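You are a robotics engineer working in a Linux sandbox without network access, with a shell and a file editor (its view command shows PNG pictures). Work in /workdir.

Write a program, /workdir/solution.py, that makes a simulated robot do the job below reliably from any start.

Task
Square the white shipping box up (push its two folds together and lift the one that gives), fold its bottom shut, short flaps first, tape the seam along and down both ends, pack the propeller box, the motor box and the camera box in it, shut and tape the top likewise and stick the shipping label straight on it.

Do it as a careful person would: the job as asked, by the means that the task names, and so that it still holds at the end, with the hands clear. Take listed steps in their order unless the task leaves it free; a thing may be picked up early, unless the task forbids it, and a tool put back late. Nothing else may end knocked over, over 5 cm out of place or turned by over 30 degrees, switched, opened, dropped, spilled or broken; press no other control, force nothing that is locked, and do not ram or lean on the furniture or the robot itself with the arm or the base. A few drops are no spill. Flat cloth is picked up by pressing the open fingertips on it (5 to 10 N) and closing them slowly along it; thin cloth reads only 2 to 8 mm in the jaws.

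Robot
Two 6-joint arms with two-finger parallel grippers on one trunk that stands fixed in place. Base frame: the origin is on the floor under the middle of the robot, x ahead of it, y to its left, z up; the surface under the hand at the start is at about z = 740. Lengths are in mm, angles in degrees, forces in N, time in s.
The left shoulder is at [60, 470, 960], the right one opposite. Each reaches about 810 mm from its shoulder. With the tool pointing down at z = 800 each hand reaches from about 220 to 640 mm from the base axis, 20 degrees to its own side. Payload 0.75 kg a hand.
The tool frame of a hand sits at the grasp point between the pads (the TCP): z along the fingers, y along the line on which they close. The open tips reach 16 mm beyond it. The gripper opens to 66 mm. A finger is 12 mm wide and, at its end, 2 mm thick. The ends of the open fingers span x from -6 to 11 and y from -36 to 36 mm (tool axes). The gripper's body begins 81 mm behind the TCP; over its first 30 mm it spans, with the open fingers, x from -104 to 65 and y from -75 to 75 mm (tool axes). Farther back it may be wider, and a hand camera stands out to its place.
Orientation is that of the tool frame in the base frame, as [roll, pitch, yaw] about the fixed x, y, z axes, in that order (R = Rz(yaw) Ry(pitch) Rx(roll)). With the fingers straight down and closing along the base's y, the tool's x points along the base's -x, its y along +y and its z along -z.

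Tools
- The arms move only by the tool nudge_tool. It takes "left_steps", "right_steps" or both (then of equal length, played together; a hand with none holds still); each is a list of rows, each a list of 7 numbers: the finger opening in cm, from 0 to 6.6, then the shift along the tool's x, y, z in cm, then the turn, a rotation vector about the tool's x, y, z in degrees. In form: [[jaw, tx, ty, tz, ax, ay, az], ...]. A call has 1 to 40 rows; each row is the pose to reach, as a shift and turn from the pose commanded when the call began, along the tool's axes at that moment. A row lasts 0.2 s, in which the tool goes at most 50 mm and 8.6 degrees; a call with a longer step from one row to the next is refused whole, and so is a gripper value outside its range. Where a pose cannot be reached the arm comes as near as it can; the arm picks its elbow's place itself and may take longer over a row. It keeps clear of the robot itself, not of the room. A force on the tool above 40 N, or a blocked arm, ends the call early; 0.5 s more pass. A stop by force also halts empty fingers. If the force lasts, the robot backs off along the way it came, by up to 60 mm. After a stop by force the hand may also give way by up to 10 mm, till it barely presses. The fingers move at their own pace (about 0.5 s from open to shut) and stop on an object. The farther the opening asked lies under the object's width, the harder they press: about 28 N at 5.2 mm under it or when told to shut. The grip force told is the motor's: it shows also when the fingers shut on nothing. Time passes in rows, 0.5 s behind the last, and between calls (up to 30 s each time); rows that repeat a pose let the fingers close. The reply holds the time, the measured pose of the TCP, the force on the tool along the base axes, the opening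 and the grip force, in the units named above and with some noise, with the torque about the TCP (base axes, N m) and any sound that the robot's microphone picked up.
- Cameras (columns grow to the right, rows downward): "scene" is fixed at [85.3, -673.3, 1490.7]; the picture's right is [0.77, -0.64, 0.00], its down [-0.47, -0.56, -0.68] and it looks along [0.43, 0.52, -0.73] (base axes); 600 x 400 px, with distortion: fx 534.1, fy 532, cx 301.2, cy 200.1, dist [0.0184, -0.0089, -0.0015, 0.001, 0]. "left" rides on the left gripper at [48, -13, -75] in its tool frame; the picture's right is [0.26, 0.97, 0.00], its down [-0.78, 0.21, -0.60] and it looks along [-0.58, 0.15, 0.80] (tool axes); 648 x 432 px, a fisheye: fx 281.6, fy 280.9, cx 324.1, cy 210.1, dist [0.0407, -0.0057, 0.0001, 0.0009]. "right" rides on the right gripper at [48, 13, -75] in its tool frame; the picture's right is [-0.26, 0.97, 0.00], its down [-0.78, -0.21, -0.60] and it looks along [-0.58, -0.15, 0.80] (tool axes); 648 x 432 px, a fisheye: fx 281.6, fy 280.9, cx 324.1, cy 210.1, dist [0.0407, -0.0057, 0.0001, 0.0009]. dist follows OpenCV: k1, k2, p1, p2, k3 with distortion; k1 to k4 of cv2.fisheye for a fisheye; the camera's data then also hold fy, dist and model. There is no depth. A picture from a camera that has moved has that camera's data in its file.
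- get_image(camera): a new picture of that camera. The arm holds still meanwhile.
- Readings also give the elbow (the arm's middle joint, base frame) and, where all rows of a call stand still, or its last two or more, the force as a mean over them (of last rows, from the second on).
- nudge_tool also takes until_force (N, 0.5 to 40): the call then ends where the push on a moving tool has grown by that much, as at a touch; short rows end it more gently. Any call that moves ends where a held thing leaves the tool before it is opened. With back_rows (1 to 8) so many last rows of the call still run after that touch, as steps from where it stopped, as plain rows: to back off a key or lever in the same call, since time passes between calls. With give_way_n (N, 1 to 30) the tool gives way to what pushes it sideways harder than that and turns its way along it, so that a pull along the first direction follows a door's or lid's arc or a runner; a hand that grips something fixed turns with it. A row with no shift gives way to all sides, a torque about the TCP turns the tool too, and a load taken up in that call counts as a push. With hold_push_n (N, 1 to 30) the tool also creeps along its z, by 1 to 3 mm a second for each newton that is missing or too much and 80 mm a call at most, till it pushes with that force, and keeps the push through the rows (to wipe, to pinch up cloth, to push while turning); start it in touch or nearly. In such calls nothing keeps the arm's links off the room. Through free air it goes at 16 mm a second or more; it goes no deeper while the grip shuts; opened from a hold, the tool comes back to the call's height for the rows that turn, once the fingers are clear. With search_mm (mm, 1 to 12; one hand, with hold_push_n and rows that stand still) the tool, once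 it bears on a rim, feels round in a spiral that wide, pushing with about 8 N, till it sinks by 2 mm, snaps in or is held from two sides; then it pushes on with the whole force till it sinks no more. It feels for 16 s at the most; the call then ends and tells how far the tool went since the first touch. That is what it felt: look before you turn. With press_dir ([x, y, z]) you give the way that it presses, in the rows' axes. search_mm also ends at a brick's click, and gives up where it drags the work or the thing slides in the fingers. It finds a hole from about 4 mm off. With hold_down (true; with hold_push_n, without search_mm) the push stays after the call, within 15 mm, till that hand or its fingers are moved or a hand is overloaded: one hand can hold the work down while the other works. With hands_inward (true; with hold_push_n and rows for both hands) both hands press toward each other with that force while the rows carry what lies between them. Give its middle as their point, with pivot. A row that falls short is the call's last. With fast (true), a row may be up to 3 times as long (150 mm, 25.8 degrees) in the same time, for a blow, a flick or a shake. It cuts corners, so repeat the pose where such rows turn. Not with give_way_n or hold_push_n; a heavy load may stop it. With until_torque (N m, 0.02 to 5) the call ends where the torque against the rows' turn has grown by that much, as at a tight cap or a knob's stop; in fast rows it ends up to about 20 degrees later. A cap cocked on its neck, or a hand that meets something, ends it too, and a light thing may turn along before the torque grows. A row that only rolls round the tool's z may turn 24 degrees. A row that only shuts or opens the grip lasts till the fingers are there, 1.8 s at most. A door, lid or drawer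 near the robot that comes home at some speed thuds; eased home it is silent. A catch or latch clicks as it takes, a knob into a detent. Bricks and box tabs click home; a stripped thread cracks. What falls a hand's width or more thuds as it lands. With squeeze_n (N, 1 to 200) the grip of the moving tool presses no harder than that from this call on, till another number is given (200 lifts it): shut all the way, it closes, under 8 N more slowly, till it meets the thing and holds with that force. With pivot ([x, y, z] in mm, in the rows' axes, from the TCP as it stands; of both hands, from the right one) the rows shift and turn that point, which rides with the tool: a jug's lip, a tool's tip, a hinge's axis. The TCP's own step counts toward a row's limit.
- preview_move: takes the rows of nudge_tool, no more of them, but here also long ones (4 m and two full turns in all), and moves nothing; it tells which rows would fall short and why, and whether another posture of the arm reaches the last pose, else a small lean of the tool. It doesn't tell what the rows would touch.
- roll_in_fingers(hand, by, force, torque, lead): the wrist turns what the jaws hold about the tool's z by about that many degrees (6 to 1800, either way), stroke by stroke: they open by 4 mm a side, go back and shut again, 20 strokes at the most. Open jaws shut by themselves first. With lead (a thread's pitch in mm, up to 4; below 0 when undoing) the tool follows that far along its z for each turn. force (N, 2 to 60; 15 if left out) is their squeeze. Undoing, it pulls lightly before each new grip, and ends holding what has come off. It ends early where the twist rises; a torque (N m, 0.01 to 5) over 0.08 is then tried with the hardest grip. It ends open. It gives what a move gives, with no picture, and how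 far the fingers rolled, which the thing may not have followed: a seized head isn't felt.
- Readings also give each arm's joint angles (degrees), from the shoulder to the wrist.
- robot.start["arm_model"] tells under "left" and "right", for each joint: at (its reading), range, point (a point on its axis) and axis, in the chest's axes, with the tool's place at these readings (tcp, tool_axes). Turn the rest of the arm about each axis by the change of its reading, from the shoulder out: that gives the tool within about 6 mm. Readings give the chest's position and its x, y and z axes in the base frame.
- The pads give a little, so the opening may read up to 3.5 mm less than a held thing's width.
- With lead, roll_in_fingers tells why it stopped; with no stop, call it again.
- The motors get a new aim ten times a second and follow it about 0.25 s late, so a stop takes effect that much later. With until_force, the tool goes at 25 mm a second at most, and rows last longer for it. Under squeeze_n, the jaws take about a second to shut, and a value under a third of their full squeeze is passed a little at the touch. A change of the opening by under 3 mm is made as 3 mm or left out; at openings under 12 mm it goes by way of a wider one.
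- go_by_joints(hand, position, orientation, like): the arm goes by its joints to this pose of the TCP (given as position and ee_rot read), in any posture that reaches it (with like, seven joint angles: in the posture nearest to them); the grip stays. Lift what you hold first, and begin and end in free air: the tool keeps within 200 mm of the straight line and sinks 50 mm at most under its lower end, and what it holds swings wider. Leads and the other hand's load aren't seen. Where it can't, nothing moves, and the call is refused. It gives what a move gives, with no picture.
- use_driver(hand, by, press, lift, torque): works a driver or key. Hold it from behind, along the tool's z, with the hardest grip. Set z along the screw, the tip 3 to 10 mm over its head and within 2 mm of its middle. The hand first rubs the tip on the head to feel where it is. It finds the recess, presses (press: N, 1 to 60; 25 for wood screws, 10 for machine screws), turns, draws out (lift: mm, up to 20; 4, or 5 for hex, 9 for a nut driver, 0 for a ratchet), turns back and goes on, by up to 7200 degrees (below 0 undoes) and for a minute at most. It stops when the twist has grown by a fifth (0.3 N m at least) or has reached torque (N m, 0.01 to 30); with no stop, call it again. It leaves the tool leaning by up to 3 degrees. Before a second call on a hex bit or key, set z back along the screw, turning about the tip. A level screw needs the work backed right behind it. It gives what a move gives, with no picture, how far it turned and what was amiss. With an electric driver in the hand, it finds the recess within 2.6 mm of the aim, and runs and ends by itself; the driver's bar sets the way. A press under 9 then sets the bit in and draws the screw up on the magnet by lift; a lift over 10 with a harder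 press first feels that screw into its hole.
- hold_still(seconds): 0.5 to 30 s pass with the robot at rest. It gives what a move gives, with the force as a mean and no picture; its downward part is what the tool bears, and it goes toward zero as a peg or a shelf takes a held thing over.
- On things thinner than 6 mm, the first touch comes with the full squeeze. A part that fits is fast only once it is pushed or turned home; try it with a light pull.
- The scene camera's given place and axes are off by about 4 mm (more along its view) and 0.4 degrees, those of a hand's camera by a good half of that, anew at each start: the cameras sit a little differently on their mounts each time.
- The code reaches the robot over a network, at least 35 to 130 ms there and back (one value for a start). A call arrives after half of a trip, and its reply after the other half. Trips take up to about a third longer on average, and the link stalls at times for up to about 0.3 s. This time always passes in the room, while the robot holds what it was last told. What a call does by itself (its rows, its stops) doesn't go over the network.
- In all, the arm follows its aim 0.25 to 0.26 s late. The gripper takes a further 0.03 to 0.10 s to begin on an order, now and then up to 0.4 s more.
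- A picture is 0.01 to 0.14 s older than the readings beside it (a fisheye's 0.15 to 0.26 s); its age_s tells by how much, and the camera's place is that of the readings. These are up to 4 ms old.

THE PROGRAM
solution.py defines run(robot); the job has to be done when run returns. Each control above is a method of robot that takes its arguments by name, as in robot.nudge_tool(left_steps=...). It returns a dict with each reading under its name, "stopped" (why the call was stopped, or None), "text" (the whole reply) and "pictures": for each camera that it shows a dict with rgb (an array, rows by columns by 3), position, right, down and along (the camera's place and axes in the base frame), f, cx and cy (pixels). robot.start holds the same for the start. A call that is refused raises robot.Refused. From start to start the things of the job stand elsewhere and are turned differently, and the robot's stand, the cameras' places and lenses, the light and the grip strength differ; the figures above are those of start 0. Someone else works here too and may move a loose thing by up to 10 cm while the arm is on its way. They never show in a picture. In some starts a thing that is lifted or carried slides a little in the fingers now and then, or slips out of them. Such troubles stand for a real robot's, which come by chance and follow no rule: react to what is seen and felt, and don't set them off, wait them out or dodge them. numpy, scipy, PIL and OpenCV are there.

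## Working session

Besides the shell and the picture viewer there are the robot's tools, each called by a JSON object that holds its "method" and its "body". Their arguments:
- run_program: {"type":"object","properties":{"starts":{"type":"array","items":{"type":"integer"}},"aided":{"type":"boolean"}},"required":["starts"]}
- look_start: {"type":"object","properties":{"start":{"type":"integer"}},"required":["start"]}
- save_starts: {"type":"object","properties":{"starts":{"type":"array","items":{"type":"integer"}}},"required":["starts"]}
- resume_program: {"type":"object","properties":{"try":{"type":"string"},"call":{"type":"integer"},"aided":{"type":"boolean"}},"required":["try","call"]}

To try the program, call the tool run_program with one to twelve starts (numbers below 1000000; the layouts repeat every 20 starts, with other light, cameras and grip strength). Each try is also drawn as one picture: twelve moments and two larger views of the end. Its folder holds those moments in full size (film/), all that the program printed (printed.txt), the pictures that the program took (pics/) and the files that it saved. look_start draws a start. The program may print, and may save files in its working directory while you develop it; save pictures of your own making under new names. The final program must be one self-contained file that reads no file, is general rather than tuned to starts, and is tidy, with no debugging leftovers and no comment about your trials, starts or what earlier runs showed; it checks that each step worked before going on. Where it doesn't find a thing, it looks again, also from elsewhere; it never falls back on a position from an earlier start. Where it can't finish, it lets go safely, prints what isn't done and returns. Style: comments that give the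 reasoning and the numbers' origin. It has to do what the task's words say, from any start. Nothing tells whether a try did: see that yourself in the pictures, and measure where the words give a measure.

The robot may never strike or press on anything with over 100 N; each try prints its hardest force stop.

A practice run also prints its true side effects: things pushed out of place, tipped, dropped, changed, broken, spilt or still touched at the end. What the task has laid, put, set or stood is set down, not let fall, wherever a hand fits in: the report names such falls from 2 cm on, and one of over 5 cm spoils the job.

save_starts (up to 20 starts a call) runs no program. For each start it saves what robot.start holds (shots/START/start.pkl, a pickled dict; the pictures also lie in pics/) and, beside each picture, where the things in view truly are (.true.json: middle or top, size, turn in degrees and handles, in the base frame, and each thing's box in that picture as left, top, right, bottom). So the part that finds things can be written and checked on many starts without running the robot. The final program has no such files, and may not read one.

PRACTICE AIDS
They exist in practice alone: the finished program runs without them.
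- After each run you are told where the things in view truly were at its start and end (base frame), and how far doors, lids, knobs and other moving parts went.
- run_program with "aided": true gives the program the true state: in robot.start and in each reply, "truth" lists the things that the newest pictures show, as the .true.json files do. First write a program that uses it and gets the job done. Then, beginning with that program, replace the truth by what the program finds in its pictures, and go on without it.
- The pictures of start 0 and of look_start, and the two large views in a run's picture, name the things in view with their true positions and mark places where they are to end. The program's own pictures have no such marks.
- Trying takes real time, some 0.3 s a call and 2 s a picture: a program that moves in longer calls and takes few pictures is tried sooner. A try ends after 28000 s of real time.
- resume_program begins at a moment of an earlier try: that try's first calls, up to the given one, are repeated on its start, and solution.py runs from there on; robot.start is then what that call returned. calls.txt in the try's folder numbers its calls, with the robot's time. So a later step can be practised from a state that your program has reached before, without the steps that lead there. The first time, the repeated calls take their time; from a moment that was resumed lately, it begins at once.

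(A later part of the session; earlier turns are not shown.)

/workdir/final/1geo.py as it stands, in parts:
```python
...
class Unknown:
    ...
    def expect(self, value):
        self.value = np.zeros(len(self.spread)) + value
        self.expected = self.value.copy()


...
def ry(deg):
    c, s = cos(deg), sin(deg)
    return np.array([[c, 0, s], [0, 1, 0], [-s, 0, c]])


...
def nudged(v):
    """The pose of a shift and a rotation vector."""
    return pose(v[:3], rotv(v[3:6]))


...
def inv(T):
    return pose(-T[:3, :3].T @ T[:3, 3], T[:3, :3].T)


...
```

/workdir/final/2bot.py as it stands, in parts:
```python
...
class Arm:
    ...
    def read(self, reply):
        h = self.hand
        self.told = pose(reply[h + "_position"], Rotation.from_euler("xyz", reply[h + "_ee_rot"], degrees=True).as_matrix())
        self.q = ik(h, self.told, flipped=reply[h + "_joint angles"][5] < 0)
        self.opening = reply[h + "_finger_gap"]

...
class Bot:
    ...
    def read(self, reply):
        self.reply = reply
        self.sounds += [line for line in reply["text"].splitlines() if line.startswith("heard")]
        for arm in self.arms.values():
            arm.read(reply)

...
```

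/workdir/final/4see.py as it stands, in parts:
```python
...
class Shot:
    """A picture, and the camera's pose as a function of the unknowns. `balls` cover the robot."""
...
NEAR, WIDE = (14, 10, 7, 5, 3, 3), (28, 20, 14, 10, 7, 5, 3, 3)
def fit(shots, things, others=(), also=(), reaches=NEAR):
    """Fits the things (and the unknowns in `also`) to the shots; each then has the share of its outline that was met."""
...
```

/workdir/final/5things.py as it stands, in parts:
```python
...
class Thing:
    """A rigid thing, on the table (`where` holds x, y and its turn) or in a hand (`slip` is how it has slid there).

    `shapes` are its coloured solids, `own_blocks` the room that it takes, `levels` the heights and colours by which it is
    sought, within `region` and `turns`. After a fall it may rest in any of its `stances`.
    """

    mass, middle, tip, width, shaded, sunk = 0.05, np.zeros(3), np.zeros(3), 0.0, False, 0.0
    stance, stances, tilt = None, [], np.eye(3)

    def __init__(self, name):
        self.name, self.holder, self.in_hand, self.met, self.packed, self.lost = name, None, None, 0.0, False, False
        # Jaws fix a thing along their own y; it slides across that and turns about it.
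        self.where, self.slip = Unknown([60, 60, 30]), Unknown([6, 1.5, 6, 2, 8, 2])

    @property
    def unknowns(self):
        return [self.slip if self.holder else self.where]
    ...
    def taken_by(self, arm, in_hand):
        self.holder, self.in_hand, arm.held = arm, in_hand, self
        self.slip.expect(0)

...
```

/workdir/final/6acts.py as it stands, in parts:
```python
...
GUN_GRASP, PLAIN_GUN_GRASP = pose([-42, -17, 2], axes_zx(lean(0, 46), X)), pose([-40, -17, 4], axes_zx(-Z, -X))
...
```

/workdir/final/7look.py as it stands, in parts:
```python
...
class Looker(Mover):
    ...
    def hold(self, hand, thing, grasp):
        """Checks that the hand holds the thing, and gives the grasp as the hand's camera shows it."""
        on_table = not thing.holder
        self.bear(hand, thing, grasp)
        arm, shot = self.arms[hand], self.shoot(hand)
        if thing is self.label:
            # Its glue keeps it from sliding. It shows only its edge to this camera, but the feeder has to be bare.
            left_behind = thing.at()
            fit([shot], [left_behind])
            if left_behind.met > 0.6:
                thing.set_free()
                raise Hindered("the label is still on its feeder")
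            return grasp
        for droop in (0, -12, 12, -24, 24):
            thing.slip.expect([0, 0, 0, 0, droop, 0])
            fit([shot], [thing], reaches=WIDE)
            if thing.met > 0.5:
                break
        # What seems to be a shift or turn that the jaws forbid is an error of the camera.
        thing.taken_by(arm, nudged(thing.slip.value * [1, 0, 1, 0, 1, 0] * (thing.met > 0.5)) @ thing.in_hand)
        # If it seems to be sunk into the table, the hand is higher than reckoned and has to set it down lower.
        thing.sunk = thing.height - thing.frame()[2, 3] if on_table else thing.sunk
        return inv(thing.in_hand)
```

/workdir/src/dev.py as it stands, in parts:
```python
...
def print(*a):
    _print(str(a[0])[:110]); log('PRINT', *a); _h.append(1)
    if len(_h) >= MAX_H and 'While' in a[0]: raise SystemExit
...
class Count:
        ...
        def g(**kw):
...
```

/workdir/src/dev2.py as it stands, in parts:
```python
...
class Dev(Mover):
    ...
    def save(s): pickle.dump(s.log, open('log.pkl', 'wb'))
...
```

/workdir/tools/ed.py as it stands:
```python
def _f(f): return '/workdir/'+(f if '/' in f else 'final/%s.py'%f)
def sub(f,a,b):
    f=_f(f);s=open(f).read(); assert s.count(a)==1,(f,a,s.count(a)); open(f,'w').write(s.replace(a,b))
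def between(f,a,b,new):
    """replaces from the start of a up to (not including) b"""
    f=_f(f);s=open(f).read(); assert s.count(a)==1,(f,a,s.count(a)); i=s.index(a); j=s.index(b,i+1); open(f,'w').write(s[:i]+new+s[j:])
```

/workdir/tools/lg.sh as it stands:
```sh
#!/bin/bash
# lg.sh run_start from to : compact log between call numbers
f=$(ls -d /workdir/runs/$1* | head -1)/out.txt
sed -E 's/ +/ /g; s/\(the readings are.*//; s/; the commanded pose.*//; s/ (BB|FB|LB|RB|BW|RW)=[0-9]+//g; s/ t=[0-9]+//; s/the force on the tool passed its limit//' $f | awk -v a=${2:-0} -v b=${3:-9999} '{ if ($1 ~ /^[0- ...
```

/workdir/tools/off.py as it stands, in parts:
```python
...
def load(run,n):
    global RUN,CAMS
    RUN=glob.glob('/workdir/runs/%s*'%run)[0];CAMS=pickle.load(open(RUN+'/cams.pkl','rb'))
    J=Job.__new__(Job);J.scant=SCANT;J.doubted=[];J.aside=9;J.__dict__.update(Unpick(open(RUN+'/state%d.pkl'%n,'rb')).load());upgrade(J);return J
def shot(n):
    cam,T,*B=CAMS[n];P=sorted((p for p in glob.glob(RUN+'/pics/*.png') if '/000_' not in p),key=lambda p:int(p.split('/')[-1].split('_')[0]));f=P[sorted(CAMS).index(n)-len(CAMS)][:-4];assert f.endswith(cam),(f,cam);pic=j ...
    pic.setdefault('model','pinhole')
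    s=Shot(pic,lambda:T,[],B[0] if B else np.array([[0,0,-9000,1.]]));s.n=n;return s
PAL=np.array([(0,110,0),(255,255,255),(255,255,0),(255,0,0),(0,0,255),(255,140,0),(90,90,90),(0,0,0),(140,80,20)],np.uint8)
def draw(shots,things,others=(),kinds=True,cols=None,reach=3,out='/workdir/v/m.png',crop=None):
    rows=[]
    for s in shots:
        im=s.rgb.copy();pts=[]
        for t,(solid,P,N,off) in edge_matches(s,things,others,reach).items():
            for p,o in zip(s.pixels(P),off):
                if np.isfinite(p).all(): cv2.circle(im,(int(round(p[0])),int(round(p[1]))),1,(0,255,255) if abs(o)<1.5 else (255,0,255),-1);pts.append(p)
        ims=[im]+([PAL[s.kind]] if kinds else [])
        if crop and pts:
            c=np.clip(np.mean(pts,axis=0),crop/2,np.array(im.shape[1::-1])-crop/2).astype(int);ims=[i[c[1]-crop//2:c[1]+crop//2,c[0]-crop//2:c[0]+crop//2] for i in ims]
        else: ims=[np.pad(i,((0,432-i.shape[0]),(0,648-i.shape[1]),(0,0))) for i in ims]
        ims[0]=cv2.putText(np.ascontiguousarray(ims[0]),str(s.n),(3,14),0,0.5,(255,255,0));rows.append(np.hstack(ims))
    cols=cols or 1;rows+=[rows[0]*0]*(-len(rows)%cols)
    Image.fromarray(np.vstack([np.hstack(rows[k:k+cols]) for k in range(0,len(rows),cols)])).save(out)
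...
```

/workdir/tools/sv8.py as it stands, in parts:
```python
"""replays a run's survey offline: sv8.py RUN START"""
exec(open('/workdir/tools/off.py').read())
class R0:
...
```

```bash
cd /workdir; W=170 tools/lg.sh 172_start133 | awk '/tape the bottom/{f=1} f' | head -50; echo; W=170 tools/lg.sh 172_start139 | head -90
```

```text
STEP 258 tape the bottom cpu=48
 258 pick tape g room 28 ()
 call 271 STOP stopped in row 22 (right hand): the held thing left the tool
PRINT While trying to tape the bottom: the tape gun has left the fingers.
 281 look on flaps [379.4 -45.1 55.9 87.5] fl [86. 86. 45. 46.] met 0.59 | off [ 4.7 3.3 -0.5] yaw -34.0 tilt 90 LW=87
 286 look tape gun hub[ 27. -3.5 180. ] [ 297.7 -612.1 767. ] 60.9 met 0.70 | off [ 4.7 -1.1 0. ] yaw 61.0 tilt 174
STEP 286 lay the tape gun ready cpu=53
 286 heave tape g room 15 (-80, -1, -25, 0)
 call 293 STOP stopped in row 6 (right hand): the held thing left the tool
PRINT While trying to lay the tape gun ready: the tape gun is not in the fingers.
 304 look on flaps [379.3 -44.9 55.8 87.6] fl [86. 86. 45. 46.] met 0.59 | off [ 4.5 3.4 -0.5] yaw -34.0 tilt 90 LW=87
 344 look tape gun hub[ 27. -3.5 180. ] [ 294.2 -606.5 767. ] 62.5 met 0.50 | off [5.2 1.5 0. ] yaw 63.0 tilt 174
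STEP 344 lay the tape gun ready cpu=100
 344 heave tape g room 12 (-80, -1, -25, 0)
 call 354 STOP stopped in row 26 (right hand):  at 42 N 
 call 357 STOP stopped in row 5 (right hand): the held thing left the tool
 call 360 STOP stopped in row 26 (right hand):  at 40 N 
PRINT While trying to lay the tape gun ready: stopped in row 26 (right hand):  at 40 N 
 369 look on flaps [379.4 -44.8 55.9 87.4] fl [86. 86. 45. 46.] met 0.60 | off [ 4.6 3.6 -0.5] yaw -34.0 tilt 90 LW=87
 374 look tape gun [ 364.1 -603.3 769. ] -126.1 met 0.80 | off [ 3.1 -0.3 0. ] yaw -128.0 tilt 0
STEP 374 tape the bottom cpu=106
 374 pick tape g room 28 ()
 388 tape shippi room 20 (66, 0)
 heard 409:rip 411:rip, rip, rip 414:rip 415:rip 419:rip, rip, rip, rip 420:rip 427:rip 429:rip 433:snap
 434 put tape g room 25 ()
 449 look on flaps [382. -45.9 55.8 87.4] fl [90. 90. 90. 90.] met 0.68 | off [ 4. 2.6 -0.5] yaw -34.0 tilt 90 LW=87
 tape ############... ###########.... ##################################### facing 0.67 -0.47
STEP 459 turn the box over cpu=109
 459 flip shippi room 17 (50, -30)
 share (5, 2, 8) 54 0.00
 share (5, 2, 8) 54 0.00
 492 look on bottom [380.3 -41.5 54.5 92.2] fl [-0. 1. 4. -0.] met 0.59 | off [4.1 3.3 0.2] yaw 145.0 tilt 90 LW=87
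STEP 492 bend the long top flaps out cpu=111
 492 carry shippi room 24 ((0, 0),) [360. -18. 39. 92.2]
 511 look on bottom [359.2 -17.5 38.7 92.6] fl [1. 2. 3. 1.] met 0.64 | off [3.4 3.9 0.2] yaw 129.0 tilt 90 LW=87
 511 flare shippi room 30 ((12, 12),)
 528 look on bottom [359.2 -17.8 38.9 92.4] fl [ 2. 1. -31. -32.] met 0.68 | off [3.5 3.6 0.2] yaw 129.0 tilt 90 BT=-30 FT=-32 LW=87
STEP 528 pack the propeller box cpu=114
 528 pick propel room 21 ()
 541 stow shippi room 17 ()
 542 hold propeller box [469.1 202.4 827.5] -89.2 met 0.76 | off [ 3.1 5.4 -1.5] yaw -89.0 tilt 1 moved [ 66.8 0. -28.8] [ -67.2 0. -167. ]
 share 2 651 0.10
 560 look on bottom [359.4 -17.8 38.9 92.4] fl [ 2. 1. -31. -31.] met 0.69 | off [3.7 3.6 0.2] yaw 129.0 tilt 90 BT=-30 FT=-32 LW=87
STEP 560 pack the motor box cpu=115
 560 pick motor room 30 ()
 569 stow shippi room 28 ()
 share 3 651 0.25
 585 look on bottom [359.4 -18. 38.9 92.5] fl [ 2. 2. -31. -31.] met 0.65 | off [3.8 3.3 0.2] yaw 129.0 tilt 90 BT=-30 FT=-32 LW=87
STEP 585 pack the camera box cpu=117
 585 pick camera room 3 ()

 survey 0.85 0.87 0.86 0.79 0.70 0.70 [ 487.1 -226.9 8.1 2. ] [ 0.9 -0.1 -0.1 -3. 0. 1. ] [-0.6 -0.4 0.1 2. 0.3 0.7]
STEP 51 lay the tape gun ready cpu=10
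 51 pick tape g room 52 ()
 call 67 STOP stopped in row 8 (right hand): the held thing left the tool
PRINT While trying to lay the tape gun ready: the tape gun has left the fingers.
 76 look lying [ 487.3 -226.3 8.2 2.9] fl [0. 0. 0. 0.] met 0.72 | off [-0.7 0.7 -0.2] yaw -82.0 tilt 0
 81 look tape gun [ 517.5 -606.5 769. ] 30.9 met 0.70 | off [-1.5 2.5 0. ] yaw 30.0 tilt 0
STEP 81 lay the tape gun ready cpu=12
 81 pick tape g room 65 ()
 96 put tape g room 62 ()
 97 hold tape gun plate[29. 0. 0.] [ 518. -604. 836.2] 31.7 met 0.82 | off [2. 1. 0.2] yaw 32.0 tilt 8 moved [-0.1 0. -0.8] [ 0. -7.1 0. ]
 113 look tape gun [ 479.9 -698.1 769. ] 10.3 met 0.65 | off [-0.1 2.9 0. ] yaw 9.0 tilt 0
STEP 113 open the flat box cpu=16
 113 pick propel room 11 ()
 128 put propel room 24 ()
 136 pick motor room 34 ()
PRINT While trying to open the flat box: the motor box seems to have been moved.
 152 look lying [ 487. -226.6 8.2 2.8] fl [0. 0. 0. 0.] met 0.74 | off [-1. 0.4 -0.2] yaw -82.0 tilt 0
 share 3 8 0.00
 share 3 8 0.00
 157 look motor box [441.5 -46.6 760. ] -45.4 met 0.78 | off [-1.5 0.4 0. ] yaw -136.0 tilt 0
STEP 157 open the flat box cpu=19
 157 pick motor room 8 ()
 172 put motor room 27 ()
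 183 slide shippi room 19 ((-90, 40, -60, 0), (0, 0, 1)) [ 433. -172.6 17.2 2.8]
 201 look lying [ 431.6 -164.1 16.8 2.9] fl [0. 0. 0. 0.] met 0.71 | off [-1.4 0.9 -0.2] yaw -73.0 tilt 0
 201 pick propel room 26 ()
 215 put propel room 23 ()
 225 open_up shippi room 20 ()
 249 look lying [ 429.4 -159.8 15.9 37.2] fl [0. 0. 0. 0.] met 0.72 | off [-0.6 1.2 -0.2] yaw -74.0 tilt 0 LW=36
STEP 249 stand the box bottom up cpu=24
 249 stand_up shippi room 18 (1,) [360. -87. -8. 47.2]
 266 look on flaps [351.9 -98.4 -8.6 47.3] fl [ 1. -1. -2. 0.] met 0.67 | off [ 0.2 -0.6 -0.5] yaw -98.0 tilt 90 LW=48
STEP 266 square the box cpu=27
 266 carry shippi room 15 ((20, 0),) [351.9 -98.4 -8.6 90. ]
 share 0 180 0.01
 287 look on flaps [353.2 -97.7 -7.6 86.7] fl [-1. -1. 2. -0.] met 0.51 | off [-0.2 1.7 4.5] yaw -97.0 tilt 88 LW=87
STEP 287 fold the bottom's short flaps cpu=29
 287 crease shippi room 27 ((22, 12),)
 call 298 STOP stopped in row 2 (right hand): the held thing left the tool
 309 look on flaps [353.6 -95.7 -10.4 87.5] fl [86. 86. 5. -1.] met 0.52 | off [0.8 2.4 4.5] yaw -100.0 tilt 88 LW=87
STEP 309 fold the bottom's long flaps cpu=63
 309 fold shippi room -128 ((50, 35),)
 fold room -128
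 -128 left stretch [ 468. -108. 987.]
 -6 left q2 [378. -90. 934.] [-48. 70. 11. -49. 98. 85.]
PRINT While trying to fold the bottom's long flaps: no room to fold the shipping box.
 314 look on flaps [353.5 -95.3 -9.9 87.3] fl [85. 87. 4. -7.] met 0.50 | off [0.5 2.3 4.5] yaw -100.0 tilt 88 LW=87
STEP 314 fold the bottom's short flaps cpu=72
 314 shove shippi room -1 (90, 55, -30, -1) [407.8 -30.3 56.4 87.3]
 shove room -1
 -1 right q5 [ 328. -217. 911.] [ 40. -8. 143. 82. 7. -93.]
 18 right stretch [ 530. -117. 902.]
 345 look on flaps [402.2 -33.5 58.7 87.3] fl [85. 87. 1. 1.] met 0.65 | off [-1.6 1.8 -0.5] yaw -31.0 tilt 90 LW=87
 345 shove shippi room 21 (0, 55, -30, 1) [408.5 -49.6 58.3 87.3]
 376 look on flaps [405.7 -44.5 58.2 87.3] fl [85. 87. -0. 1.] met 0.65 | off [-1.6 1.1 -0.5] yaw -32.0 tilt 90 LW=87
 376 crease shippi room 7 ((12, 22),)
 call 385 STOP stopped in row 2 (left hand): the held thing left the tool
 396 look on flaps [402.7 -45. 57.3 87.1] fl [86. 86. -2. 1.] met 0.65 | off [-0.9 1.6 -0.5] yaw -33.0 tilt 90 LW=87
STEP 396 fold the bottom's long flaps cpu=107
 396 shove shippi room 24 (0, 55, -30, 1) [419.4 -40.2 61.7 87.1]
 424 look on flaps [414.5 -34.1 61.9 87.1] fl [86. 86. -3. 2.] met 0.66 | off [-1.9 1.1 -0.5] yaw -28.0 tilt 90 LW=87
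 424 fold shippi room 39 ((35, 35),)
 441 look on flaps [415. -36.8 62.2 87.3] fl [86. 86. 46. 46.] met 0.69 | off [-0.9 2. -0.5] yaw -28.0 tilt 90 LW=87
STEP 441 tape the bottom cpu=124
 441 pick tape g room 28 ()
 453 tape shippi room 18 (66, 0)
 heard 469:rip 471:rip, rip, rip 475:rip 479:rip, rip, rip, rip 480:rip 486:rip 488:rip, rip 492:snap
 493 put tape g room 22 ()
 510 look on flaps [416.8 -37.8 61.9 87.4] fl [90. 90. 91. 89.] met 0.67 | off [-1.3 1.1 -0.5] yaw -28.0 tilt 90 LW=87
 tape ###########+... ###########.... ##################################### facing 0.66 -0.39
STEP 520 turn the box over cpu=128
 520 flip shippi room 17 (50, -30)
 share (5, 2, 8) 54 0.00
 557 look on bottom [412.1 -31.4 60.7 92.2] fl [-0. 0. 0. 3.] met 0.65 | off [-0.9 1.3 0.2] yaw 151.0 tilt 90 LW=87
STEP 557 bend the long top flaps out cpu=131
 557 pick camera room 17 ()
 568 put camera room 18 ()
 581 carry shippi room 31 ((0, 20),) [414. 36. 48. 92.2]
 601 look on bottom [413.9 36.1 47.6 92.5] fl [-0. 2. -0. 3.] met 0.64 | off [-1.3 1.3 0.2] yaw 138.0 tilt 90 LW=87
 601 flare shippi room 42 ((12, 12),)
 618 look on bottom [414.1 34.8 47. 92.6] fl [ 0. 1. -32. -29.] met 0.61 | off [-0.8 0.4 0.2] yaw 137.0 tilt 90 BT=-32 FT=-31 LW=87
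STEP 618 pack the propeller box cpu=135
 618 pick propel room 13 ()
 630 hold propeller box [491. 275.4 754.3] 0.1 met 0.85 | off [-3. -0.6 -0.7] yaw 1.0 tilt 0 moved [ 5.5 0. -2.6] [0. 0.5 0. ]
 631 stow shippi room 29 ()
 632 hold propeller box [488.1 276.9 828.2] 0.1 met 0.83 | off [-2.9 -1.1 -0.8] yaw 1.0 tilt 1 moved [ 63.6 0. -26.4] [ -67.2 0. -167. ]
 share 2 651 0.22
 647 look on bottom [414.3 34.9 47. 92.6] fl [ 1. 1. -32. -29.] met 0.60 | off [-0.5 0.5 0.2] yaw 137.0 tilt 90 BT=-32 FT=-31 LW=87
STEP 647 pack the motor box cpu=137
```

```bash
cd /workdir; sed -n '1,50p' final/6acts.py; sed -n '/^def tape/,/^class Clasp/p' final/6acts.py; sed -n '60,168p' final/8plan.py
```

```text
# ---------------------------------------------------------------------------------------------------------------
# Actions. Each gives orders to `bot`, the real one or a rehearsal of it. Its last arguments are the ways in which
# it can be done. Without a target, one that moves the box is rehearsed no farther than its setting out.
# Side +1 is the left hand's, side -1 the right hand's.

# A hand that has nothing to do waits here, high and far out, with its camera toward the work.
REST = {"left": pose([250, 400, 1080], axes_zx(lean(-50, 25), -rz(-50) @ X)),
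        "right": pose([270, -470, 1080], axes_zx(lean(50, 25), -rz(50) @ X))}


def both(function, *arguments):
    return {"left": function(1, *arguments), "right": function(-1, *arguments)}


def pick(bot, thing, hand, grasp):
    """Takes a thing from the table. `grasp` is the tool's pose in the thing's frame."""
    def above(height):
        return {hand: shifted(thing.frame() @ grasp, height * Z)}

    bot.jaws(**{hand: min(OPEN, thing.width + 18)})
    bot.travel(**{other(hand): REST[other(hand)]})
    shots = bot.arrive(thing, **above(75))
    bot.move(**above(45), step=10)
    bot.settle(hand)
    bot.check(thing, [hand], shots)
    bot.move(**above(0), step=10)
    bot.settle(hand)
    lifted = [thing.frame() @ T @ grasp for T in thing.ascent(grasp)]
    bot.grip(**{hand: 0})
    bot.hold(hand, thing, grasp)
    bot.move(**{hand: lifted}, step=12, turn=4)


def put(bot, thing, hand, grasp, place):
    """Lays the thing down with its frame at `place`. For the last few mm the arm no longer bears its weight."""
    grasp, place = bot.hold(hand, thing, grasp), shifted(place, -thing.sunk * Z)
    *low, near, high = (place @ T for T in thing.ascent(grasp))
    bot.travel(**{hand: high @ grasp})
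    # It may have slid on the way. If it has turned between the pads again, it will turn back as it touches down.
    grasp = pose(bot.hold(hand, thing, grasp)[:3, 3], grasp[:3, :3])
    bot.move(**{hand: near @ grasp}, step=12)
    bot.settle(hand)
    bot.move(**{hand: [T @ grasp for T in low[::-1]]}, step=10, turn=4)
    bot.release(hand)
    bot.move(**{hand: place @ grasp}, step=3)
    bot.grip(**{hand: min(OPEN, thing.width + 18)})
    bot.move(**{hand: place @ shifted(grasp, 70 * Z)}, step=12)

def tape(bot, box, gun, steepest, swing):
    """Rolls the tape up one end, along the seam and down the other end, while the left hand keeps the flaps shut.

    Tape sticks where the roller presses with some 6 N. The gun is always drawn, never pushed, or it would jam.
    """
    rim = box.rim()

    def roller(y, z, pitch):
        """At pitch 0 the handle points up; with more it leans the way that the gun goes."""
        return rim @ pose([0, y, z], np.column_stack([-Z, -Y, -X]) @ rz(pitch)) @ pose(-gun.tip) @ grasp

    def roller_at():
        return apply(inv(rim) @ bot.pose("right") @ inv(grasp), gun.tip)

    def roll(rows):
        """Each row holds the roller's axis (y, z), the gun's pitch, the push (y, z) and the length of a step."""
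        for y, z, pitch, push_y, push_z, step in rows:
            bot.move(right=roller(y, z, pitch), push={"right": rim[:3, :3] @ [0, push_y, push_z]}, step=step, turn=3, wait=int(abs(push_y) > 6))

    def along_wall(side, first, last):
        """Feels for an end wall and rolls along it, harder each time until tape is heard to rip off the roll."""
        nonlocal grasp
        for push in (8, 9.5, 11):
            roll([(side * 132, *first, 0, 0, 4), (side * 121, *first, -side * 7, 0, 4)])
            inside = roller_at()[1] - side * 5
            roll([(inside, *first, -side * push, 0, 4)])
            if abs(roller_at()[1]) < 100:
                raise Hindered("the box gives way to the tape gun")
            bot.listen()
            roll([(inside, *last, -side * push, -side * 3, 4)])
            if bot.heard("rip"):
                return
            roll([(side * 132, *last, 0, 0, 5)])
            grasp = checked_grasp()
        raise Hindered("the tape does not stick to the box's end")

    def along_lid(rows):
        bot.listen()
        roll(rows)
        if not bot.heard("rip") or bot.heard("snap"):
            raise Hindered("the tape does not stick to the seam")

    def on_seam(height):
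        return rim @ tip_at([0, 85, height], lean(-90, 38), Y, -2)

    def beside_seam(height):
        return rim @ tip_at([62, 10, height], lean(180 + swing, 48), rz(swing) @ X, -2)

    def checked_grasp():
        held = bot.hold("right", gun, GUN_GRASP)
        if (np.array(gap(held, GUN_GRASP)) > [12, 13]).any():
            raise Hindered("the tape gun has slid in the fingers")
        return held

    grasp = checked_grasp()
    bot.jaws(left=62)
    bot.arrive(box, left=on_seam(85))
    bot.move(left=on_seam(62))
    bot.settle("left")
    bot.move(left=on_seam(25), step=8, push={"left": -14 * Z})
    bot.jaws(left=40)
    bot.move(left=on_seam(CARD), step=5, push={"left": -20 * Z})
    bot.travel(right=roller(-150, -42, -10))
    grasp = checked_grasp()
    bot.move(right=roller(-150, -42, -10))
    bot.settle("right")
    along_wall(-1, (-42, -10), (0, -5))
    along_lid([(-120, 16, 8, 5, 0, 4), (-110, 16, 15, 2, -2, 4), (-105, 12, 17, 3, -7, 4), (-62, 12, 20, 3, -7, 5)])
    # The tape now holds the flaps, and the left hand clears the seam. It goes on holding the box down.
    bot.move(left=on_seam(30), step=8)
    bot.jaws(left=30)
    bot.move(left=beside_seam(40))
    bot.move(left=beside_seam(CARD), step=8, push={"left": -20 * Z})
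    # The gun rocks in the jaws by 4 degrees either way. So the roller rides 5 mm higher on the lid than is read, and
    # once it has dropped over the far edge, which is felt for, it hangs 10 mm lower and farther out.
    along_lid([(85, 11, 25, 3, -8, 6), (104, 8, 55, 2, -8, 6)])
    level = roller_at()[2]
    for y in range(108, 144, 4):
        roll([(y, 8, 55, 0, -8, 2)])
        if roller_at()[2] < level - 5:
            break
    along_wall(1, (-2, steepest), (-48, steepest))
    # Drawn away from the box, the tape tightens over the blade and is cut.
    roll([(132, -48, steepest, 0, 0, 5), (130, -20, steepest, 0, 0, 3), (134, 30, 45, 0, 0, 5), (134, 110, 25, 0, 0, 8)])
    bot.move(left=beside_seam(40), step=12)


class Clasp:
        return best.way

    def do(self, action, thing, *arguments, touching=()):
        action(self, thing, *arguments, *self.way(action, thing, *arguments, touching=touching))

    def take(self, thing, *how):
        self.handling = thing
        self.do(pick, thing, *how)

    def lay(self, thing, place):
        """A thing that has turned in the fingers may have to be laid down farther from the robot."""
        order = put, thing, thing.holder.hand, inv(thing.in_hand)
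        places = (shifted(place, x * X) for x in (0, 30, 60, 90))
        self.do(*order, next((T for T in places if self.best(self.scant, self.space(), *order, T)), place))
        self.handling = self.box

    def cleared(self):
        """The space that the box would have if the wares were out of its way."""
        return self.space([self.box, *self.wares])

    def room_for(self, work, box, need=-99):
        """The room of the orders that `work` gives for this box. A corner may stand out over the table's edge a little."""
        support = self.inside_mat(box.footing()) + 62
        return min(support, self.room(need, work(box))) if support > need else need

    def site(self, work, model, around, transport, *details):
        """A copy of `model` at the place where `work` has most room and to which `transport` can bring the box.

        A coarse grid is searched from `around` outward, then the best place is improved by random steps.
        """
        space, box = self.cleared(), self.box
        start = self.best(self.scant, space, transport, box, None, *details)
        if not start:
            return None
        # Getting there need be no roomier than setting out.
        allowance = 2 + max(0, AMPLE - start.room)
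        best, most, scale = model.at(*around), -60, vec(3, 3, 1)

        def places():
            grid = vec(*itertools.product(range(-6, 7), range(-5, 6), range(-3, 4))) * 9 * scale
            yield from around + grid[np.linalg.norm(grid / scale, axis=1).argsort()]
            for reach in np.geomspace(8, 1.5, 250):
                yield best.where.value[:3] + reach * scale * self.chance.normal(size=3)

        for place in places():
            there = model.at(*place)
            need = most + 0.5
            room = self.room_for(work, there, need)
            way = room > need and self.best(max(need - allowance, min(need, self.scant)), space, transport, box, there, *details)
            if way:
                best, most = there, min(room, way.room + allowance * (way.room > self.scant))
                if most >= AMPLE:
                    break
        return best if most > self.scant else None

    def grasps(self, space, need, ware, hand="left", slants=(22,), offs=(None,), skews=(0,)):
        """The ways (hand, grasp) to pick up the ware with more room than `need`, the roomiest and plainest first."""
        turns = range(0, 360, 90 if ware.size[0] == ware.width else 180)
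        ways = [(hand, ware_grasp(ware, turn, slant, off, skew)) for skew in skews for off in offs for slant in slants for turn in turns]
        rooms = [min(self.rehearse(space, need, pick, ware, *way).room, AMPLE) for way in ways]
        return [ways[k] for k in np.argsort(np.negative(rooms), kind="stable") if rooms[k] > need]

    def any_grasps(self, space, ware):
        """A few ways for each hand. Odd grasps are taken only where plain ones have little room."""
        end = (ware.size[0] - 46) / 2
        plain, odd = ((0, 22, 40), (0,)), ((0, 22, 40, -20, 55), (0, end, -end))
        # Set more askew, or farther from the ware's near end, a finger would come down on its edge.
        askew = (0, 22, 40, 55), (-end,), (14, -14)
        for need, variety in [(FAIR, plain), *itertools.product((FAIR, 3, self.scant), (odd, askew))]:
            yield [way for hand in HANDS for way in self.grasps(space, need, ware, hand, *variety)[:3]]

    def clear(self, orders, box):
        """Parks the wares that lie in the way of the orders, or that could not be picked up once the box is like `box`."""
        swept = np.vstack([balls for order in orders for balls in self.best(-np.inf, *order).swept])
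        for _ in range(2 * len(self.wares)):
            if not any(self.park(ware, swept, box) for ware in self.wares if not ware.packed):
                return

    def park(self, ware, swept, box):
        """Moves the ware, if need be, to a place on the far left from which it can be packed. Tells whether it did."""
        now, then = self.space([ware]), self.space([ware, self.box], [box])
        low = swept[swept[:, 2] - swept[:, 3] < TABLE + 60]

        def merit(x, y, *_):
            clearance = (np.hypot(low[:, 0] - x, low[:, 1] - y) - low[:, 3]).min(initial=999) - ware.size[0] / 2
            return min(clearance, AMPLE) + 0.2 * y

        # Packed on edge, it would keep a short flap from being creased.
        packable = ware.is_flat() and self.grasps(then, 0, ware)
        if packable and Space(ware.blocks()).gap(swept) > FAIR:
            return False
        least = merit(*ware.where.value) + 10 if packable else -np.inf
        spots = [spot for spot in itertools.product(range(230, 520, 20), range(-60, 440, 20)) if self.inside_mat([spot]) > 20]
        spots = sorted((spot for spot in spots if merit(*spot) > least), key=lambda spot: -merit(*spot))
        for ways in self.any_grasps(now, ware):
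            # What only the right hand can take, it may just pass on to the left one.
            spaces = [then] + [now] * all(hand == "right" for hand, _ in ways)
            for space, spot, turn in itertools.product(spaces if ways else [], spots, range(0, 360, 45)):
                there = ware.at(*spot, turn)
                if self.inside_mat(there.solids()[0][0]) < 0 or now.gap(moved(there.frame(), ware.own_balls)) < 20:
                    continue
                for way, place in itertools.product(ways, there.landings()):
                    if self.rehearse(now, AMPLE, put, ware, *way, place).room > AMPLE and self.grasps(space, FAIR, there):
                        self.take(ware, *way)
                        self.lay(ware, place)
                        if not ware.is_flat():
                            self.look(ware, *there.at(stance=ware.stances[0]).guesses())
                        return True
        return False
```

```bash
cd /workdir; rm -f v/m.png; cat > /tmp/a.py <<'E'
exec(open('/workdir/tools/off.py').read())
J=load('172_start130',611)
ns=[n for n in sorted(CAMS) if 618<=n<=666];print([(n,CAMS[n][0]) for n in ns])
ims=[cv2.putText(np.ascontiguousarray(cv2.resize(shot(n).rgb,(486,324))),str(n),(3,14),0,0.5,(255,255,0)) for n in ns]
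ims+=[ims[0]*0]*(-len(ims)%3)
Image.fromarray(np.vstack([np.hstack(ims[k:k+3]) for k in range(0,len(ims),3)])).save('/workdir/v/m.png')
E
python3 /tmp/a.py
```

```text
[(619, 'right'), (622, 'right'), (624, 'right'), (625, 'right'), (628, 'left'), (629, 'scene'), (635, 'right'), (647, 'right'), (653, 'right'), (659, 'right'), (663, 'right'), (665, 'right')]
```

View /workdir/v/m.png

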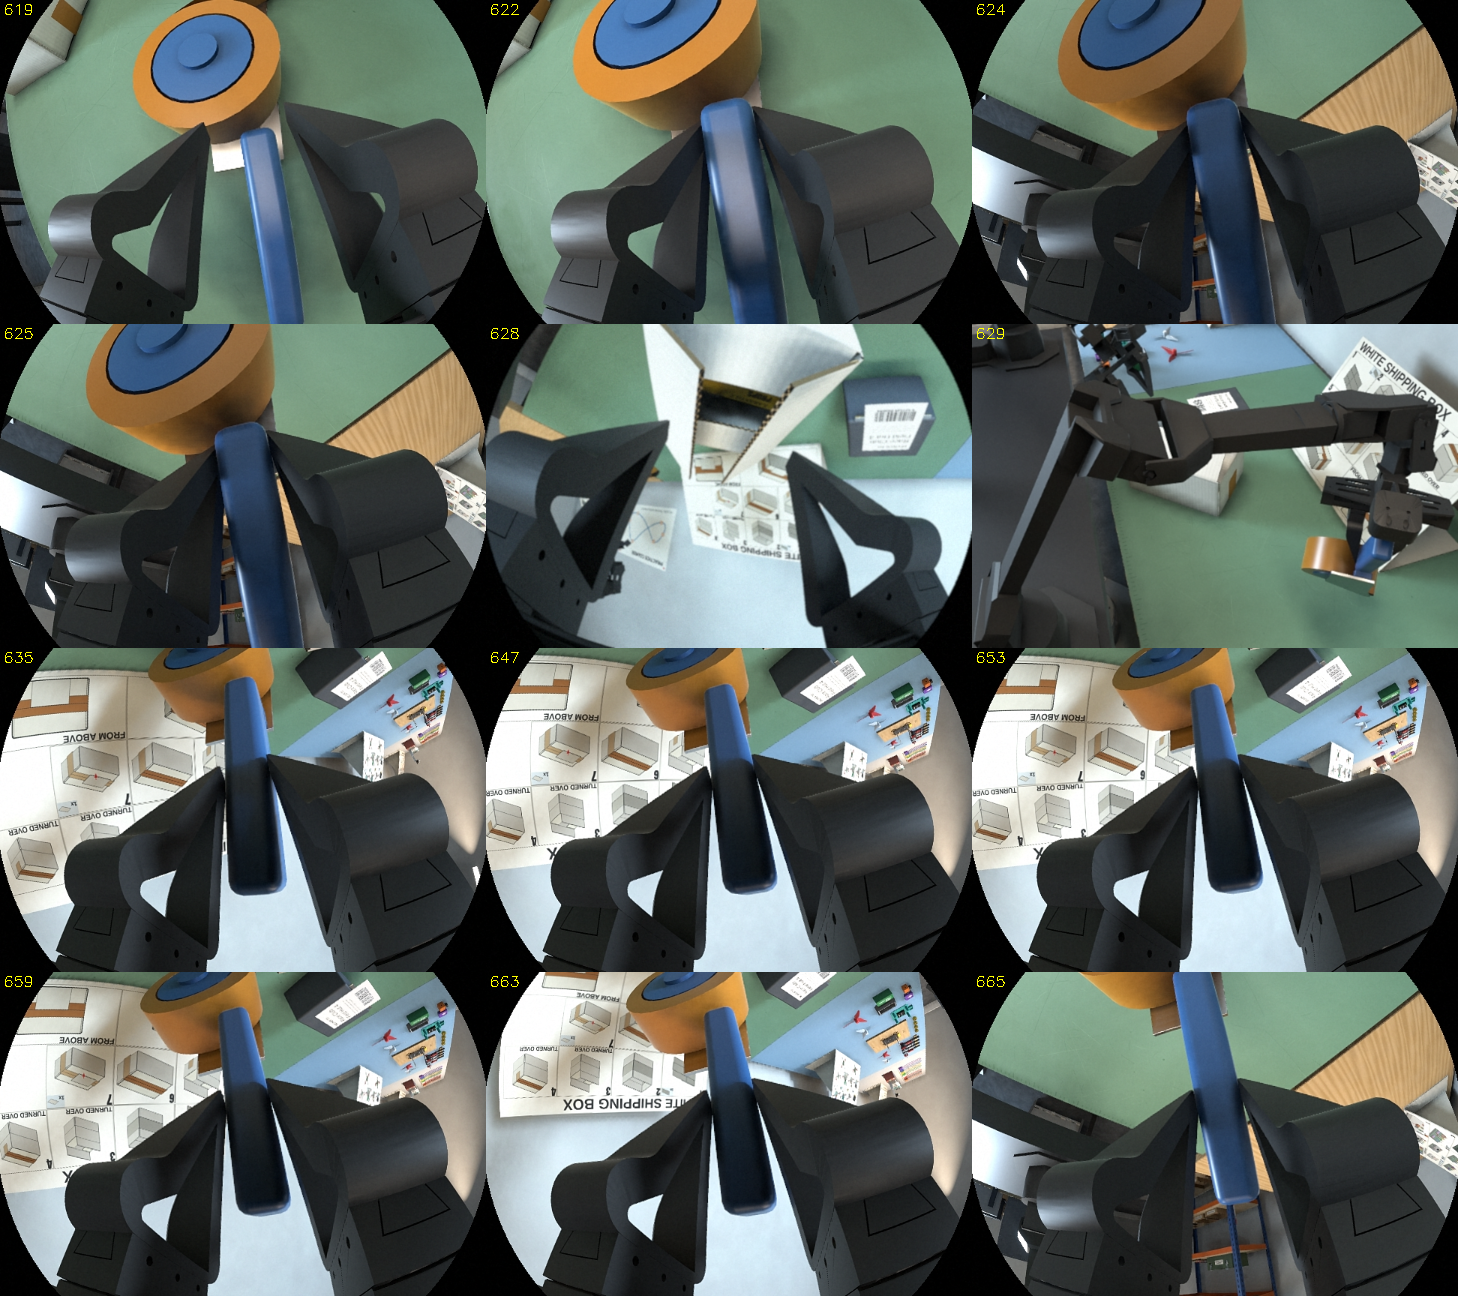

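```bash
cd /workdir; sed -n '/^class Gun/,/^class Label/p' final/5things.py; sed -n '/^def fit/,/^def rough_fit/p' final/4see.py; grep -n "WIDE" final/4see.py | head -3; grep -n "def bear" -A14 final/3plan.py; grep -n "def hold" -A6 final/3plan.py
```

```text
class Gun(Thing):
    """The tape gun: x from the handle to the head, z across the roll, away from the plate. Its tip is the roller's axis.

    `where` also holds its height over the table, its pitch and its roll.
    """

    mass, middle, tip, width = 0.45, vec(22, -3, 0), vec(137.5, -52, 0), 21.0
    region, turns = ((160, 720), (-780, 200)), np.arange(0, 360, 4)
    roll, hub = (np.array([rz(a) @ [r, 0, z] for a in range(0, 360, 10) for z in zs]) + [35, 7, 0] for r, zs in ((54, (-24, 24)), (38, (24, 24.1))))
    handle = np.vstack([cuboid(size, [-89, -17, 0]) for size in ([127, 21, 26], [123, 11, 36])])
    plate = np.array([(x, y, z) for x, y in ((-42, -32), (-42, 24), (64, 25), (145, -46), (132, -55)) for z in (-29, -27)])
    own_blocks = [block([35, 7, 0], [108, 56, 56], rz(a)) for a in (0, 60, 120)] + [
        block([-89, -17, 0], [127, 22, 36]), block([113, -35, 0], [85, 28, 56], rz(-35)), block([-25, 0, -26], [50, 50, 6])]
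    # For each side that it can rest on: height, pitch and roll, and how far above their middles roll and handle show best.
    stances = {"plate": (29, 0, 0, 21, 11), "hub": (27, -3.5, 180, -4, 8), "roller": (48, -8, 90, 10, 1), "roll": (48, -21, -90, 11, -2)}

    def __init__(self):
        super().__init__("tape gun")
        self.where = Unknown([60, 60, 30, 0.01, 0.01, 0.01])
        self.rest("plate")

    @property
    def height(self):
        return TABLE + self.where.value[3]

    @property
    def tilt(self):
        return ry(self.where.value[4]) @ rx(self.where.value[5])

    @property
    def levels(self):
        return zip(apply(self.frame(), [[35, 7, 0], [-89, -17, 0]])[:, 2] + self.stances[self.stance][3:], (ORANGE, BLUE))

    def rest(self, stance):
        self.stance = stance
        self.where.expect([*self.where.value[:3], *self.stances[stance][:3]])

    def rests_on(self, stance):
        return max(gap(self.frame(), self.at(stance=stance).frame())) < 7

    def leanings(self):
        """Handle or head may be propped up while the other end is on the table. A fit is free to change the guessed tilt."""
        for stance, angle in itertools.product(self.stances, (-30, -15, 15, 30)):
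            twin = self.at(stance=stance)
            flat, propped = ((apply(pose(R=ry(a) @ twin.tilt), self.own_balls[:, :3])[:, 2] - self.own_balls[:, 3]).min() for a in (0, angle))
            twin.where = Unknown([60, 60, 30, 15, 15, 15], twin.where.value + [0, 0, 0, flat - propped, angle, 0])
            yield twin

    def become(self, twin):
        super().become(twin)
        if self.rests_on(self.stance):
            self.rest(self.stance)

    @property
    def shapes(self):
        """A hand that has its camera on the side of the head sees the hub, whose dark rim is the clearest outline."""
        if self.holder and self.in_hand[0, 0] > 0:
            return [(self.hub, BLUE)]
        return [(self.roll, ORANGE), (self.handle, BLUE)] + [(self.plate, WHITE)] * (self.stance == "hub")

    def raised(self, angle, back=0, up=0):
        """Its pose relative to where it lies, when it is raised by the handle while the head stays on the table."""
        side = -1 if self.stance == "hub" else 1
        head = vec(149, 0, -28 * side)
        return pose(head + [-back, 0, up * side], ry(angle * side)) @ pose(-head)

    def ascent(self, grasp):
        """A weak grip lets the head sag unless it hangs by 40 degrees or more. That is harmless in the plain grasp."""
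        if grasp[0, 0] < 0:
            return super().ascent(grasp)
        return [self.raised(*stage) for stage in ((3,), (16,), (29,), (42, 0, 1), (52, 35, 15), (62, 105, 40))]


class Label(Thing):
def fit(shots, things, others=(), also=(), reaches=NEAR):
    """Fits the things (and the unknowns in `also`) to the shots; each then has the share of its outline that was met."""
    free = [u for thing in things for u in thing.unknowns] + [shot.play for shot in shots] + list(also)
    for reach in reaches:
        matches = {shot: edge_matches(shot, things, others, reach) for shot in shots}
        adjust(matches, free, max(0.5, reach / 7))
    for thing in things:
        offsets = np.concatenate([found[thing][3] for found in matches.values() if thing in found] + [np.full(10, np.nan)])
        thing.met = np.mean(np.abs(np.nan_to_num(offsets, nan=9)) < 1.5)


def seek(shots, thing, cell=4.0):
    """Copies of the thing, where its cross-sections have its colour in all shots and their surroundings have not.

    End for end a thing may look much the same, so each third of a full turn has its own copy.
    """
    turns, solids = thing.turns, thing.at(0, 0, 0).solids()
    rim = int(max(np.linalg.norm(corners[:, :2], axis=1).max() for corners, _ in solids) / cell) + 7
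    xs, ys = (np.arange(low - rim * cell, high + rim * cell, cell) for low, high in thing.region)
    scores = np.zeros((len(turns), len(xs), len(ys)), np.float32)
    for z, colour in thing.levels:
        grid = np.stack([*np.meshgrid(xs, ys, indexing="ij"), np.full(scores.shape[1:], z)], axis=2).reshape(-1, 3)
        votes, voters = np.full(scores.shape[1:], 0.1, np.float32), np.full(scores.shape[1:], 0.3, np.float32)
        for shot in shots:
            kind = shot.kind_at(shot.pixels(grid).reshape(len(xs), len(ys), 2))
            votes += (kind == colour) + (kind == (BROWN if colour == ORANGE else OTHER)) * max(thing.shaded, 0.6 * (colour in (BLUE, ORANGE)))
            voters += kind != UNSEEN
        # Closing fills in the lettering.
        cover, section = cv2.morphologyEx(votes / voters, cv2.MORPH_CLOSE, np.ones((7, 7), np.uint8)), []
        for corners in (corners for corners, c in solids if c == colour):
            height = corners[:, 2] - z
            section += [p for p, h in zip(corners, height) if abs(h) < 7]
            section += [a + (b - a) * ha / (ha - hb) for a, ha in zip(corners, height) for b, hb in zip(corners, height) if ha < 0 < hb]
        for k, turn in enumerate(turns):
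            ring = cv2.convexHull(np.round(16 * ((np.array(section) @ rz(turn).T)[:, 1::-1] / cell + rim)).astype(np.int32))
            body = cv2.fillConvexPoly(np.zeros((2 * rim + 1,) * 2, np.uint8), ring, 1, shift=4)
            around = cv2.dilate(body, np.ones((9, 9), np.uint8)) - body
            inner = body - cv2.erode(body, np.ones((13, 13), np.uint8))
            scores[k] += cv2.filter2D(cover ** 2, -1, inner / inner.sum() - around / around.sum())
    count = max(1, round(np.ptp(turns) / 120))
    for sector, score in zip(np.array_split(turns, count), np.array_split(scores[:, rim:-rim, rim:-rim], count)):
        k, i, j = np.unravel_index(score.argmax(), score.shape)
        yield thing.at(xs[i + rim], ys[j + rim], sector[k])


def blobs(shot, thing):
    """Sight lines (camera axes) to patches on the mat that have the thing's colour and about its size."""
    (corners, colour), T = thing.shapes[0], shot.frames()[0]
    patch = cv2.morphologyEx((shot.kind == colour).astype(np.uint8), cv2.MORPH_CLOSE, np.ones((5, 5), np.uint8))
    found = []
    for contour in cv2.findContours(patch, cv2.RETR_EXTERNAL, cv2.CHAIN_APPROX_SIMPLE)[0]:
        moments = cv2.moments(cv2.convexHull(contour))
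        if moments["m00"] < 100:
            continue
        px = vec(moments["m10"], moments["m01"]) / moments["m00"]
        sight = rays(shot.lens, T, px)[0]
        distance = (thing.height - T[2, 3]) / min(sight[2], -0.05)
        ring = contour[:, 0] - px
        around = shot.kind_at((px + ring * (1 + 5 / np.linalg.norm(ring + 1e-3, axis=1, keepdims=True)))[None])
        area = moments["m00"] * (distance / shot.lens["f"]) ** 2 / np.prod(np.ptp(corners, axis=0)[:2])
        if np.mean(around == MAT) > 0.6 and 0.5 < area < 2.5 and distance < 1100:
            found.append((sight @ T[:3, :3], T[:3, 3] + distance * sight))
    return found


def rough_fit(shots, goods, unknowns):
225:NEAR, WIDE = (14, 10, 7, 5, 3, 3), (28, 20, 14, 10, 7, 5, 3, 3)
181:    def bear(self, hand, thing, grasp):
182-        arm = self.arms[hand]
183-        if arm.opening < thing.width - 8:
184-            raise Hindered(f"the {thing.name} is not in the fingers")
185-        if not thing.holder:
186-            thing.taken_by(arm, inv(grasp))
187-
188-    def release(self, hand):
189-        self.arms[hand].held.set_free()
190-
191-    def sweep(self, balls):
192-        """Only a rehearsal needs to know."""
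193-
194-    def rehearse(self, space, need, action, *arguments):
195-        """Rehearses an action, and breaks off where it has no more room than `need`."""
133:    def hold(self, hand, thing, grasp):
134-        grasp = inv(thing.in_hand) if thing.holder else grasp
135-        self.load[hand] = moved(inv(grasp), thing.own_balls)
136-        return grasp
137-
138-    bear = hold
139-
```

```bash
cd /workdir; python3 - <<'E'
exec(open('/workdir/tools/ed.py').read())
sub('7look','''        for droop in (0, -12, 12, -24, 24):
            thing.slip.expect([0, 0, 0, 0, droop, 0])
''','''        for slid, droop in itertools.product(thing.slides, (0, -12, 12, -24, 24)):
            thing.slip.expect([*ry(droop) @ thing.in_hand[:3, 0] * slid, 0, droop, 0])
''')
sub('5things','''    sought, within `region` and `turns`. After a fall it may rest in any of its `stances`.
''','''    sought, within `region` and `turns`. After a fall it may rest in any of its `stances`. In a hand it is sought at
    each of its `slides` along its x.
''')
sub('5things','''    stance, stances, tilt = None, [], np.eye(3)
''','''    stance, stances, tilt, slides = None, [], np.eye(3), (0,)
''')
sub('5things','''    region, turns = ((160, 720), (-780, 200)), np.arange(0, 360, 4)
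''','''    region, turns, slides = ((160, 720), (-780, 200)), np.arange(0, 360, 4), range(0, 91, 15)
''')
E
sed -n '/^def topple/,/^def tape/p' final/6acts.py; grep -n "GUN_GRASP =" -B3 -A3 final/*.py
cat > /tmp/a.py <<'E'
exec(open('/workdir/tools/off.py').read())
import time
J=load('172_start130',611)
arm=J.arms['right'];g=J.gun
class A: pass
S=[]
for n in (624,625,635,647,653,659,663,665):
    s=shot(n);a=A();a.pose=CAMS[n][1]@inv(J.mounts['right']@nudged(J.seats['right'].value));a.held=None
    s=Shot(dict(json.load(open(sorted(glob.glob(RUN+'/pics/*_right.json'))[3])),rgb=s.rgb),lambda T=CAMS[n][1]:T,[],CAMS[n][2][len(CAMS[n][2])//2:]) if 0 else s
    g.taken_by(a,inv(GUN_GRASP));t=time.time();R=[]
    for slid,droop in itertools.product(g.slides,(0,-12,12,-24,24)):
        g.slip.expect([*ry(droop)@g.in_hand[:3,0]*slid,0,droop,0]);fit([s],[g],reaches=WIDE);R.append((round(g.met,2),slid,droop,g.slip.value.round()))
    first=next((r for r in R if r[0]>.5),None)
    print(n,'first',first,'best',max(R,key=lambda r:r[0]),'%.1fs'%(time.time()-t))
E
python3 /tmp/a.py
```

```text
def topple(bot, gun, slant, spin):
    """Pushes over a gun that stands on edge, so that it lies on its plate. It tips by itself after 25 degrees.

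    Pushed level, it only slides; so the fingertip rises with it on an arc about the plate's lower edge.
    """
    azimuth = heading(-gun.frame()[:3, 2])
    x, y, z = apply(gun.frame(), [35, 7, -26])
    edge = pose([x, y, TABLE], rz(azimuth))

    def at_roll(angle, out=0, up=0):
        return edge @ tip_at(ry(angle) @ [-52 - out, 0, z - TABLE + 25] + up * Z, lean(0, slant), rz(spin) @ X)

    bot.jaws(right=0)
    bot.travel(left=REST["left"], right=at_roll(0, 22, 60))
    bot.move(right=[at_roll(0, 22)] + [at_roll(angle) for angle in range(0, 51, 10)] + [at_roll(50, up=60)], step=6)


def heave(bot, gun, target, along, facing, slant, drag):
    """Raises the gun by the handle till it hangs, and lays it down as `target`. It turns between the pads meanwhile, so it
    can change sides. The head is dragged by `drag` if the arm does not reach over it.

    The pads' friction holds the hanging gun some 15 degrees off plumb. It has to lean the new way before it touches down.
    """
    def at_handle(lying, angle, slant=0, drag=0, up=0):
        frame = lying.frame()
        R = rz(heading(frame[:, 0])) @ ry(-slant) @ axes_zx(-Z, facing * np.sign(frame[2, 2]) * X)
        T = frame @ lying.raised(angle, drag * (1 - cos(angle)))
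        bot.sweep(moved(T, gun.own_balls))
        return pose(apply(T, [along, -17, 0]) + up * Z - R @ [3.5, 0, 8], R)

    bot.jaws(right=44)
    bot.travel(left=REST["left"])
    bot.arrive(gun, right=at_handle(gun, 0, slant, up=75))
    bot.settle("right")
    bot.move(right=at_handle(gun, 0, slant), step=10)
    bot.grip(right=0)
    bot.move(right=[at_handle(gun, 75 * s, slant * (1 - s), drag, 40 * (s == 1)) for s in np.linspace(0.1, 1, 10)], step=15)
    if target:
        bot.bear("right", gun, inv(gun.frame() @ gun.raised(75)) @ at_handle(gun, 75))
        bot.travel(right=at_handle(target, 75, up=40))
        bot.move(right=at_handle(target, 75, 42, up=40))
        bot.release("right")
        bot.move(right=[at_handle(target, 75 * s, 20 + 22 * s) for s in np.linspace(1, 0, 10)], step=15)
        bot.grip(right=44)
        bot.move(right=at_handle(target, 0, 20, up=70), step=12)


def tape(bot, box, gun, steepest, swing):
final/6acts.py-224-# The jaws hold the handle next to the roll, near the gun's centre of weight. They lean toward its head as far as the
final/6acts.py-225-# table allows: so the arm reaches both ends of the box, and the pads have enough of the handle's length for even a weak
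final/6acts.py-226-# grip to bear the roller's pressure. The plain grasp serves only to move the gun about.
final/6acts.py:227:GUN_GRASP, PLAIN_GUN_GRASP = pose([-42, -17, 2], axes_zx(lean(0, 46), X)), pose([-40, -17, 4], axes_zx(-Z, -X))
final/6acts.py-228-
final/6acts.py-229-
final/6acts.py-230-def topple(bot, gun, slant, spin):
624 first (np.float64(0.81), 0, 0, array([-2., -0.,  1.,  1.,  0., -1.])) best (np.float64(0.85), 15, -12, array([-1., -0.,  1.,  1.,  0., -1.])) 0.3s
625 first (np.float64(0.82), 0, 0, array([-2., -0.,  1.,  1.,  0., -1.])) best (np.float64(0.86), 15, -12, array([-1., -0.,  2.,  1.,  1., -1.])) 0.3s
635 first (np.float64(0.6), 75, -24, array([ 25.,   1.,  76.,  -2., -18.,   1.])) best (np.float64(0.67), 90, -24, array([ 25.,   0.,  87.,  -1., -16.,   0.])) 0.3s
647 first (np.float64(0.6), 45, -12, array([ 20.,   1.,  47.,  -2., -19.,   0.])) best (np.float64(0.75), 90, -24, array([ 20.,  -1.,  77.,   3., -17.,  -1.])) 0.3s
653 first (np.float64(0.58), 45, -12, array([ 20.,   1.,  46.,  -2., -20.,  -0.])) best (np.float64(0.74), 90, -24, array([ 20.,  -1.,  78.,   1., -17.,  -2.])) 0.3s
659 first (np.float64(0.54), 45, -12, array([ 20.,   1.,  46.,  -2., -20.,   0.])) best (np.float64(0.74), 90, -24, array([ 21.,  -1.,  78.,   3., -17.,  -1.])) 0.3s
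663 first (np.float64(0.67), 45, -12, array([ 20.,   1.,  49.,  -3., -18.,   0.])) best (np.float64(0.74), 90, -24, array([ 21.,  -1.,  77.,   2., -17.,  -1.])) 0.3s
665 first None best (np.float64(0.13), 15, -12, array([ -2.,  -0.,  14.,   1., -19.,   0.])) 0.3s
```

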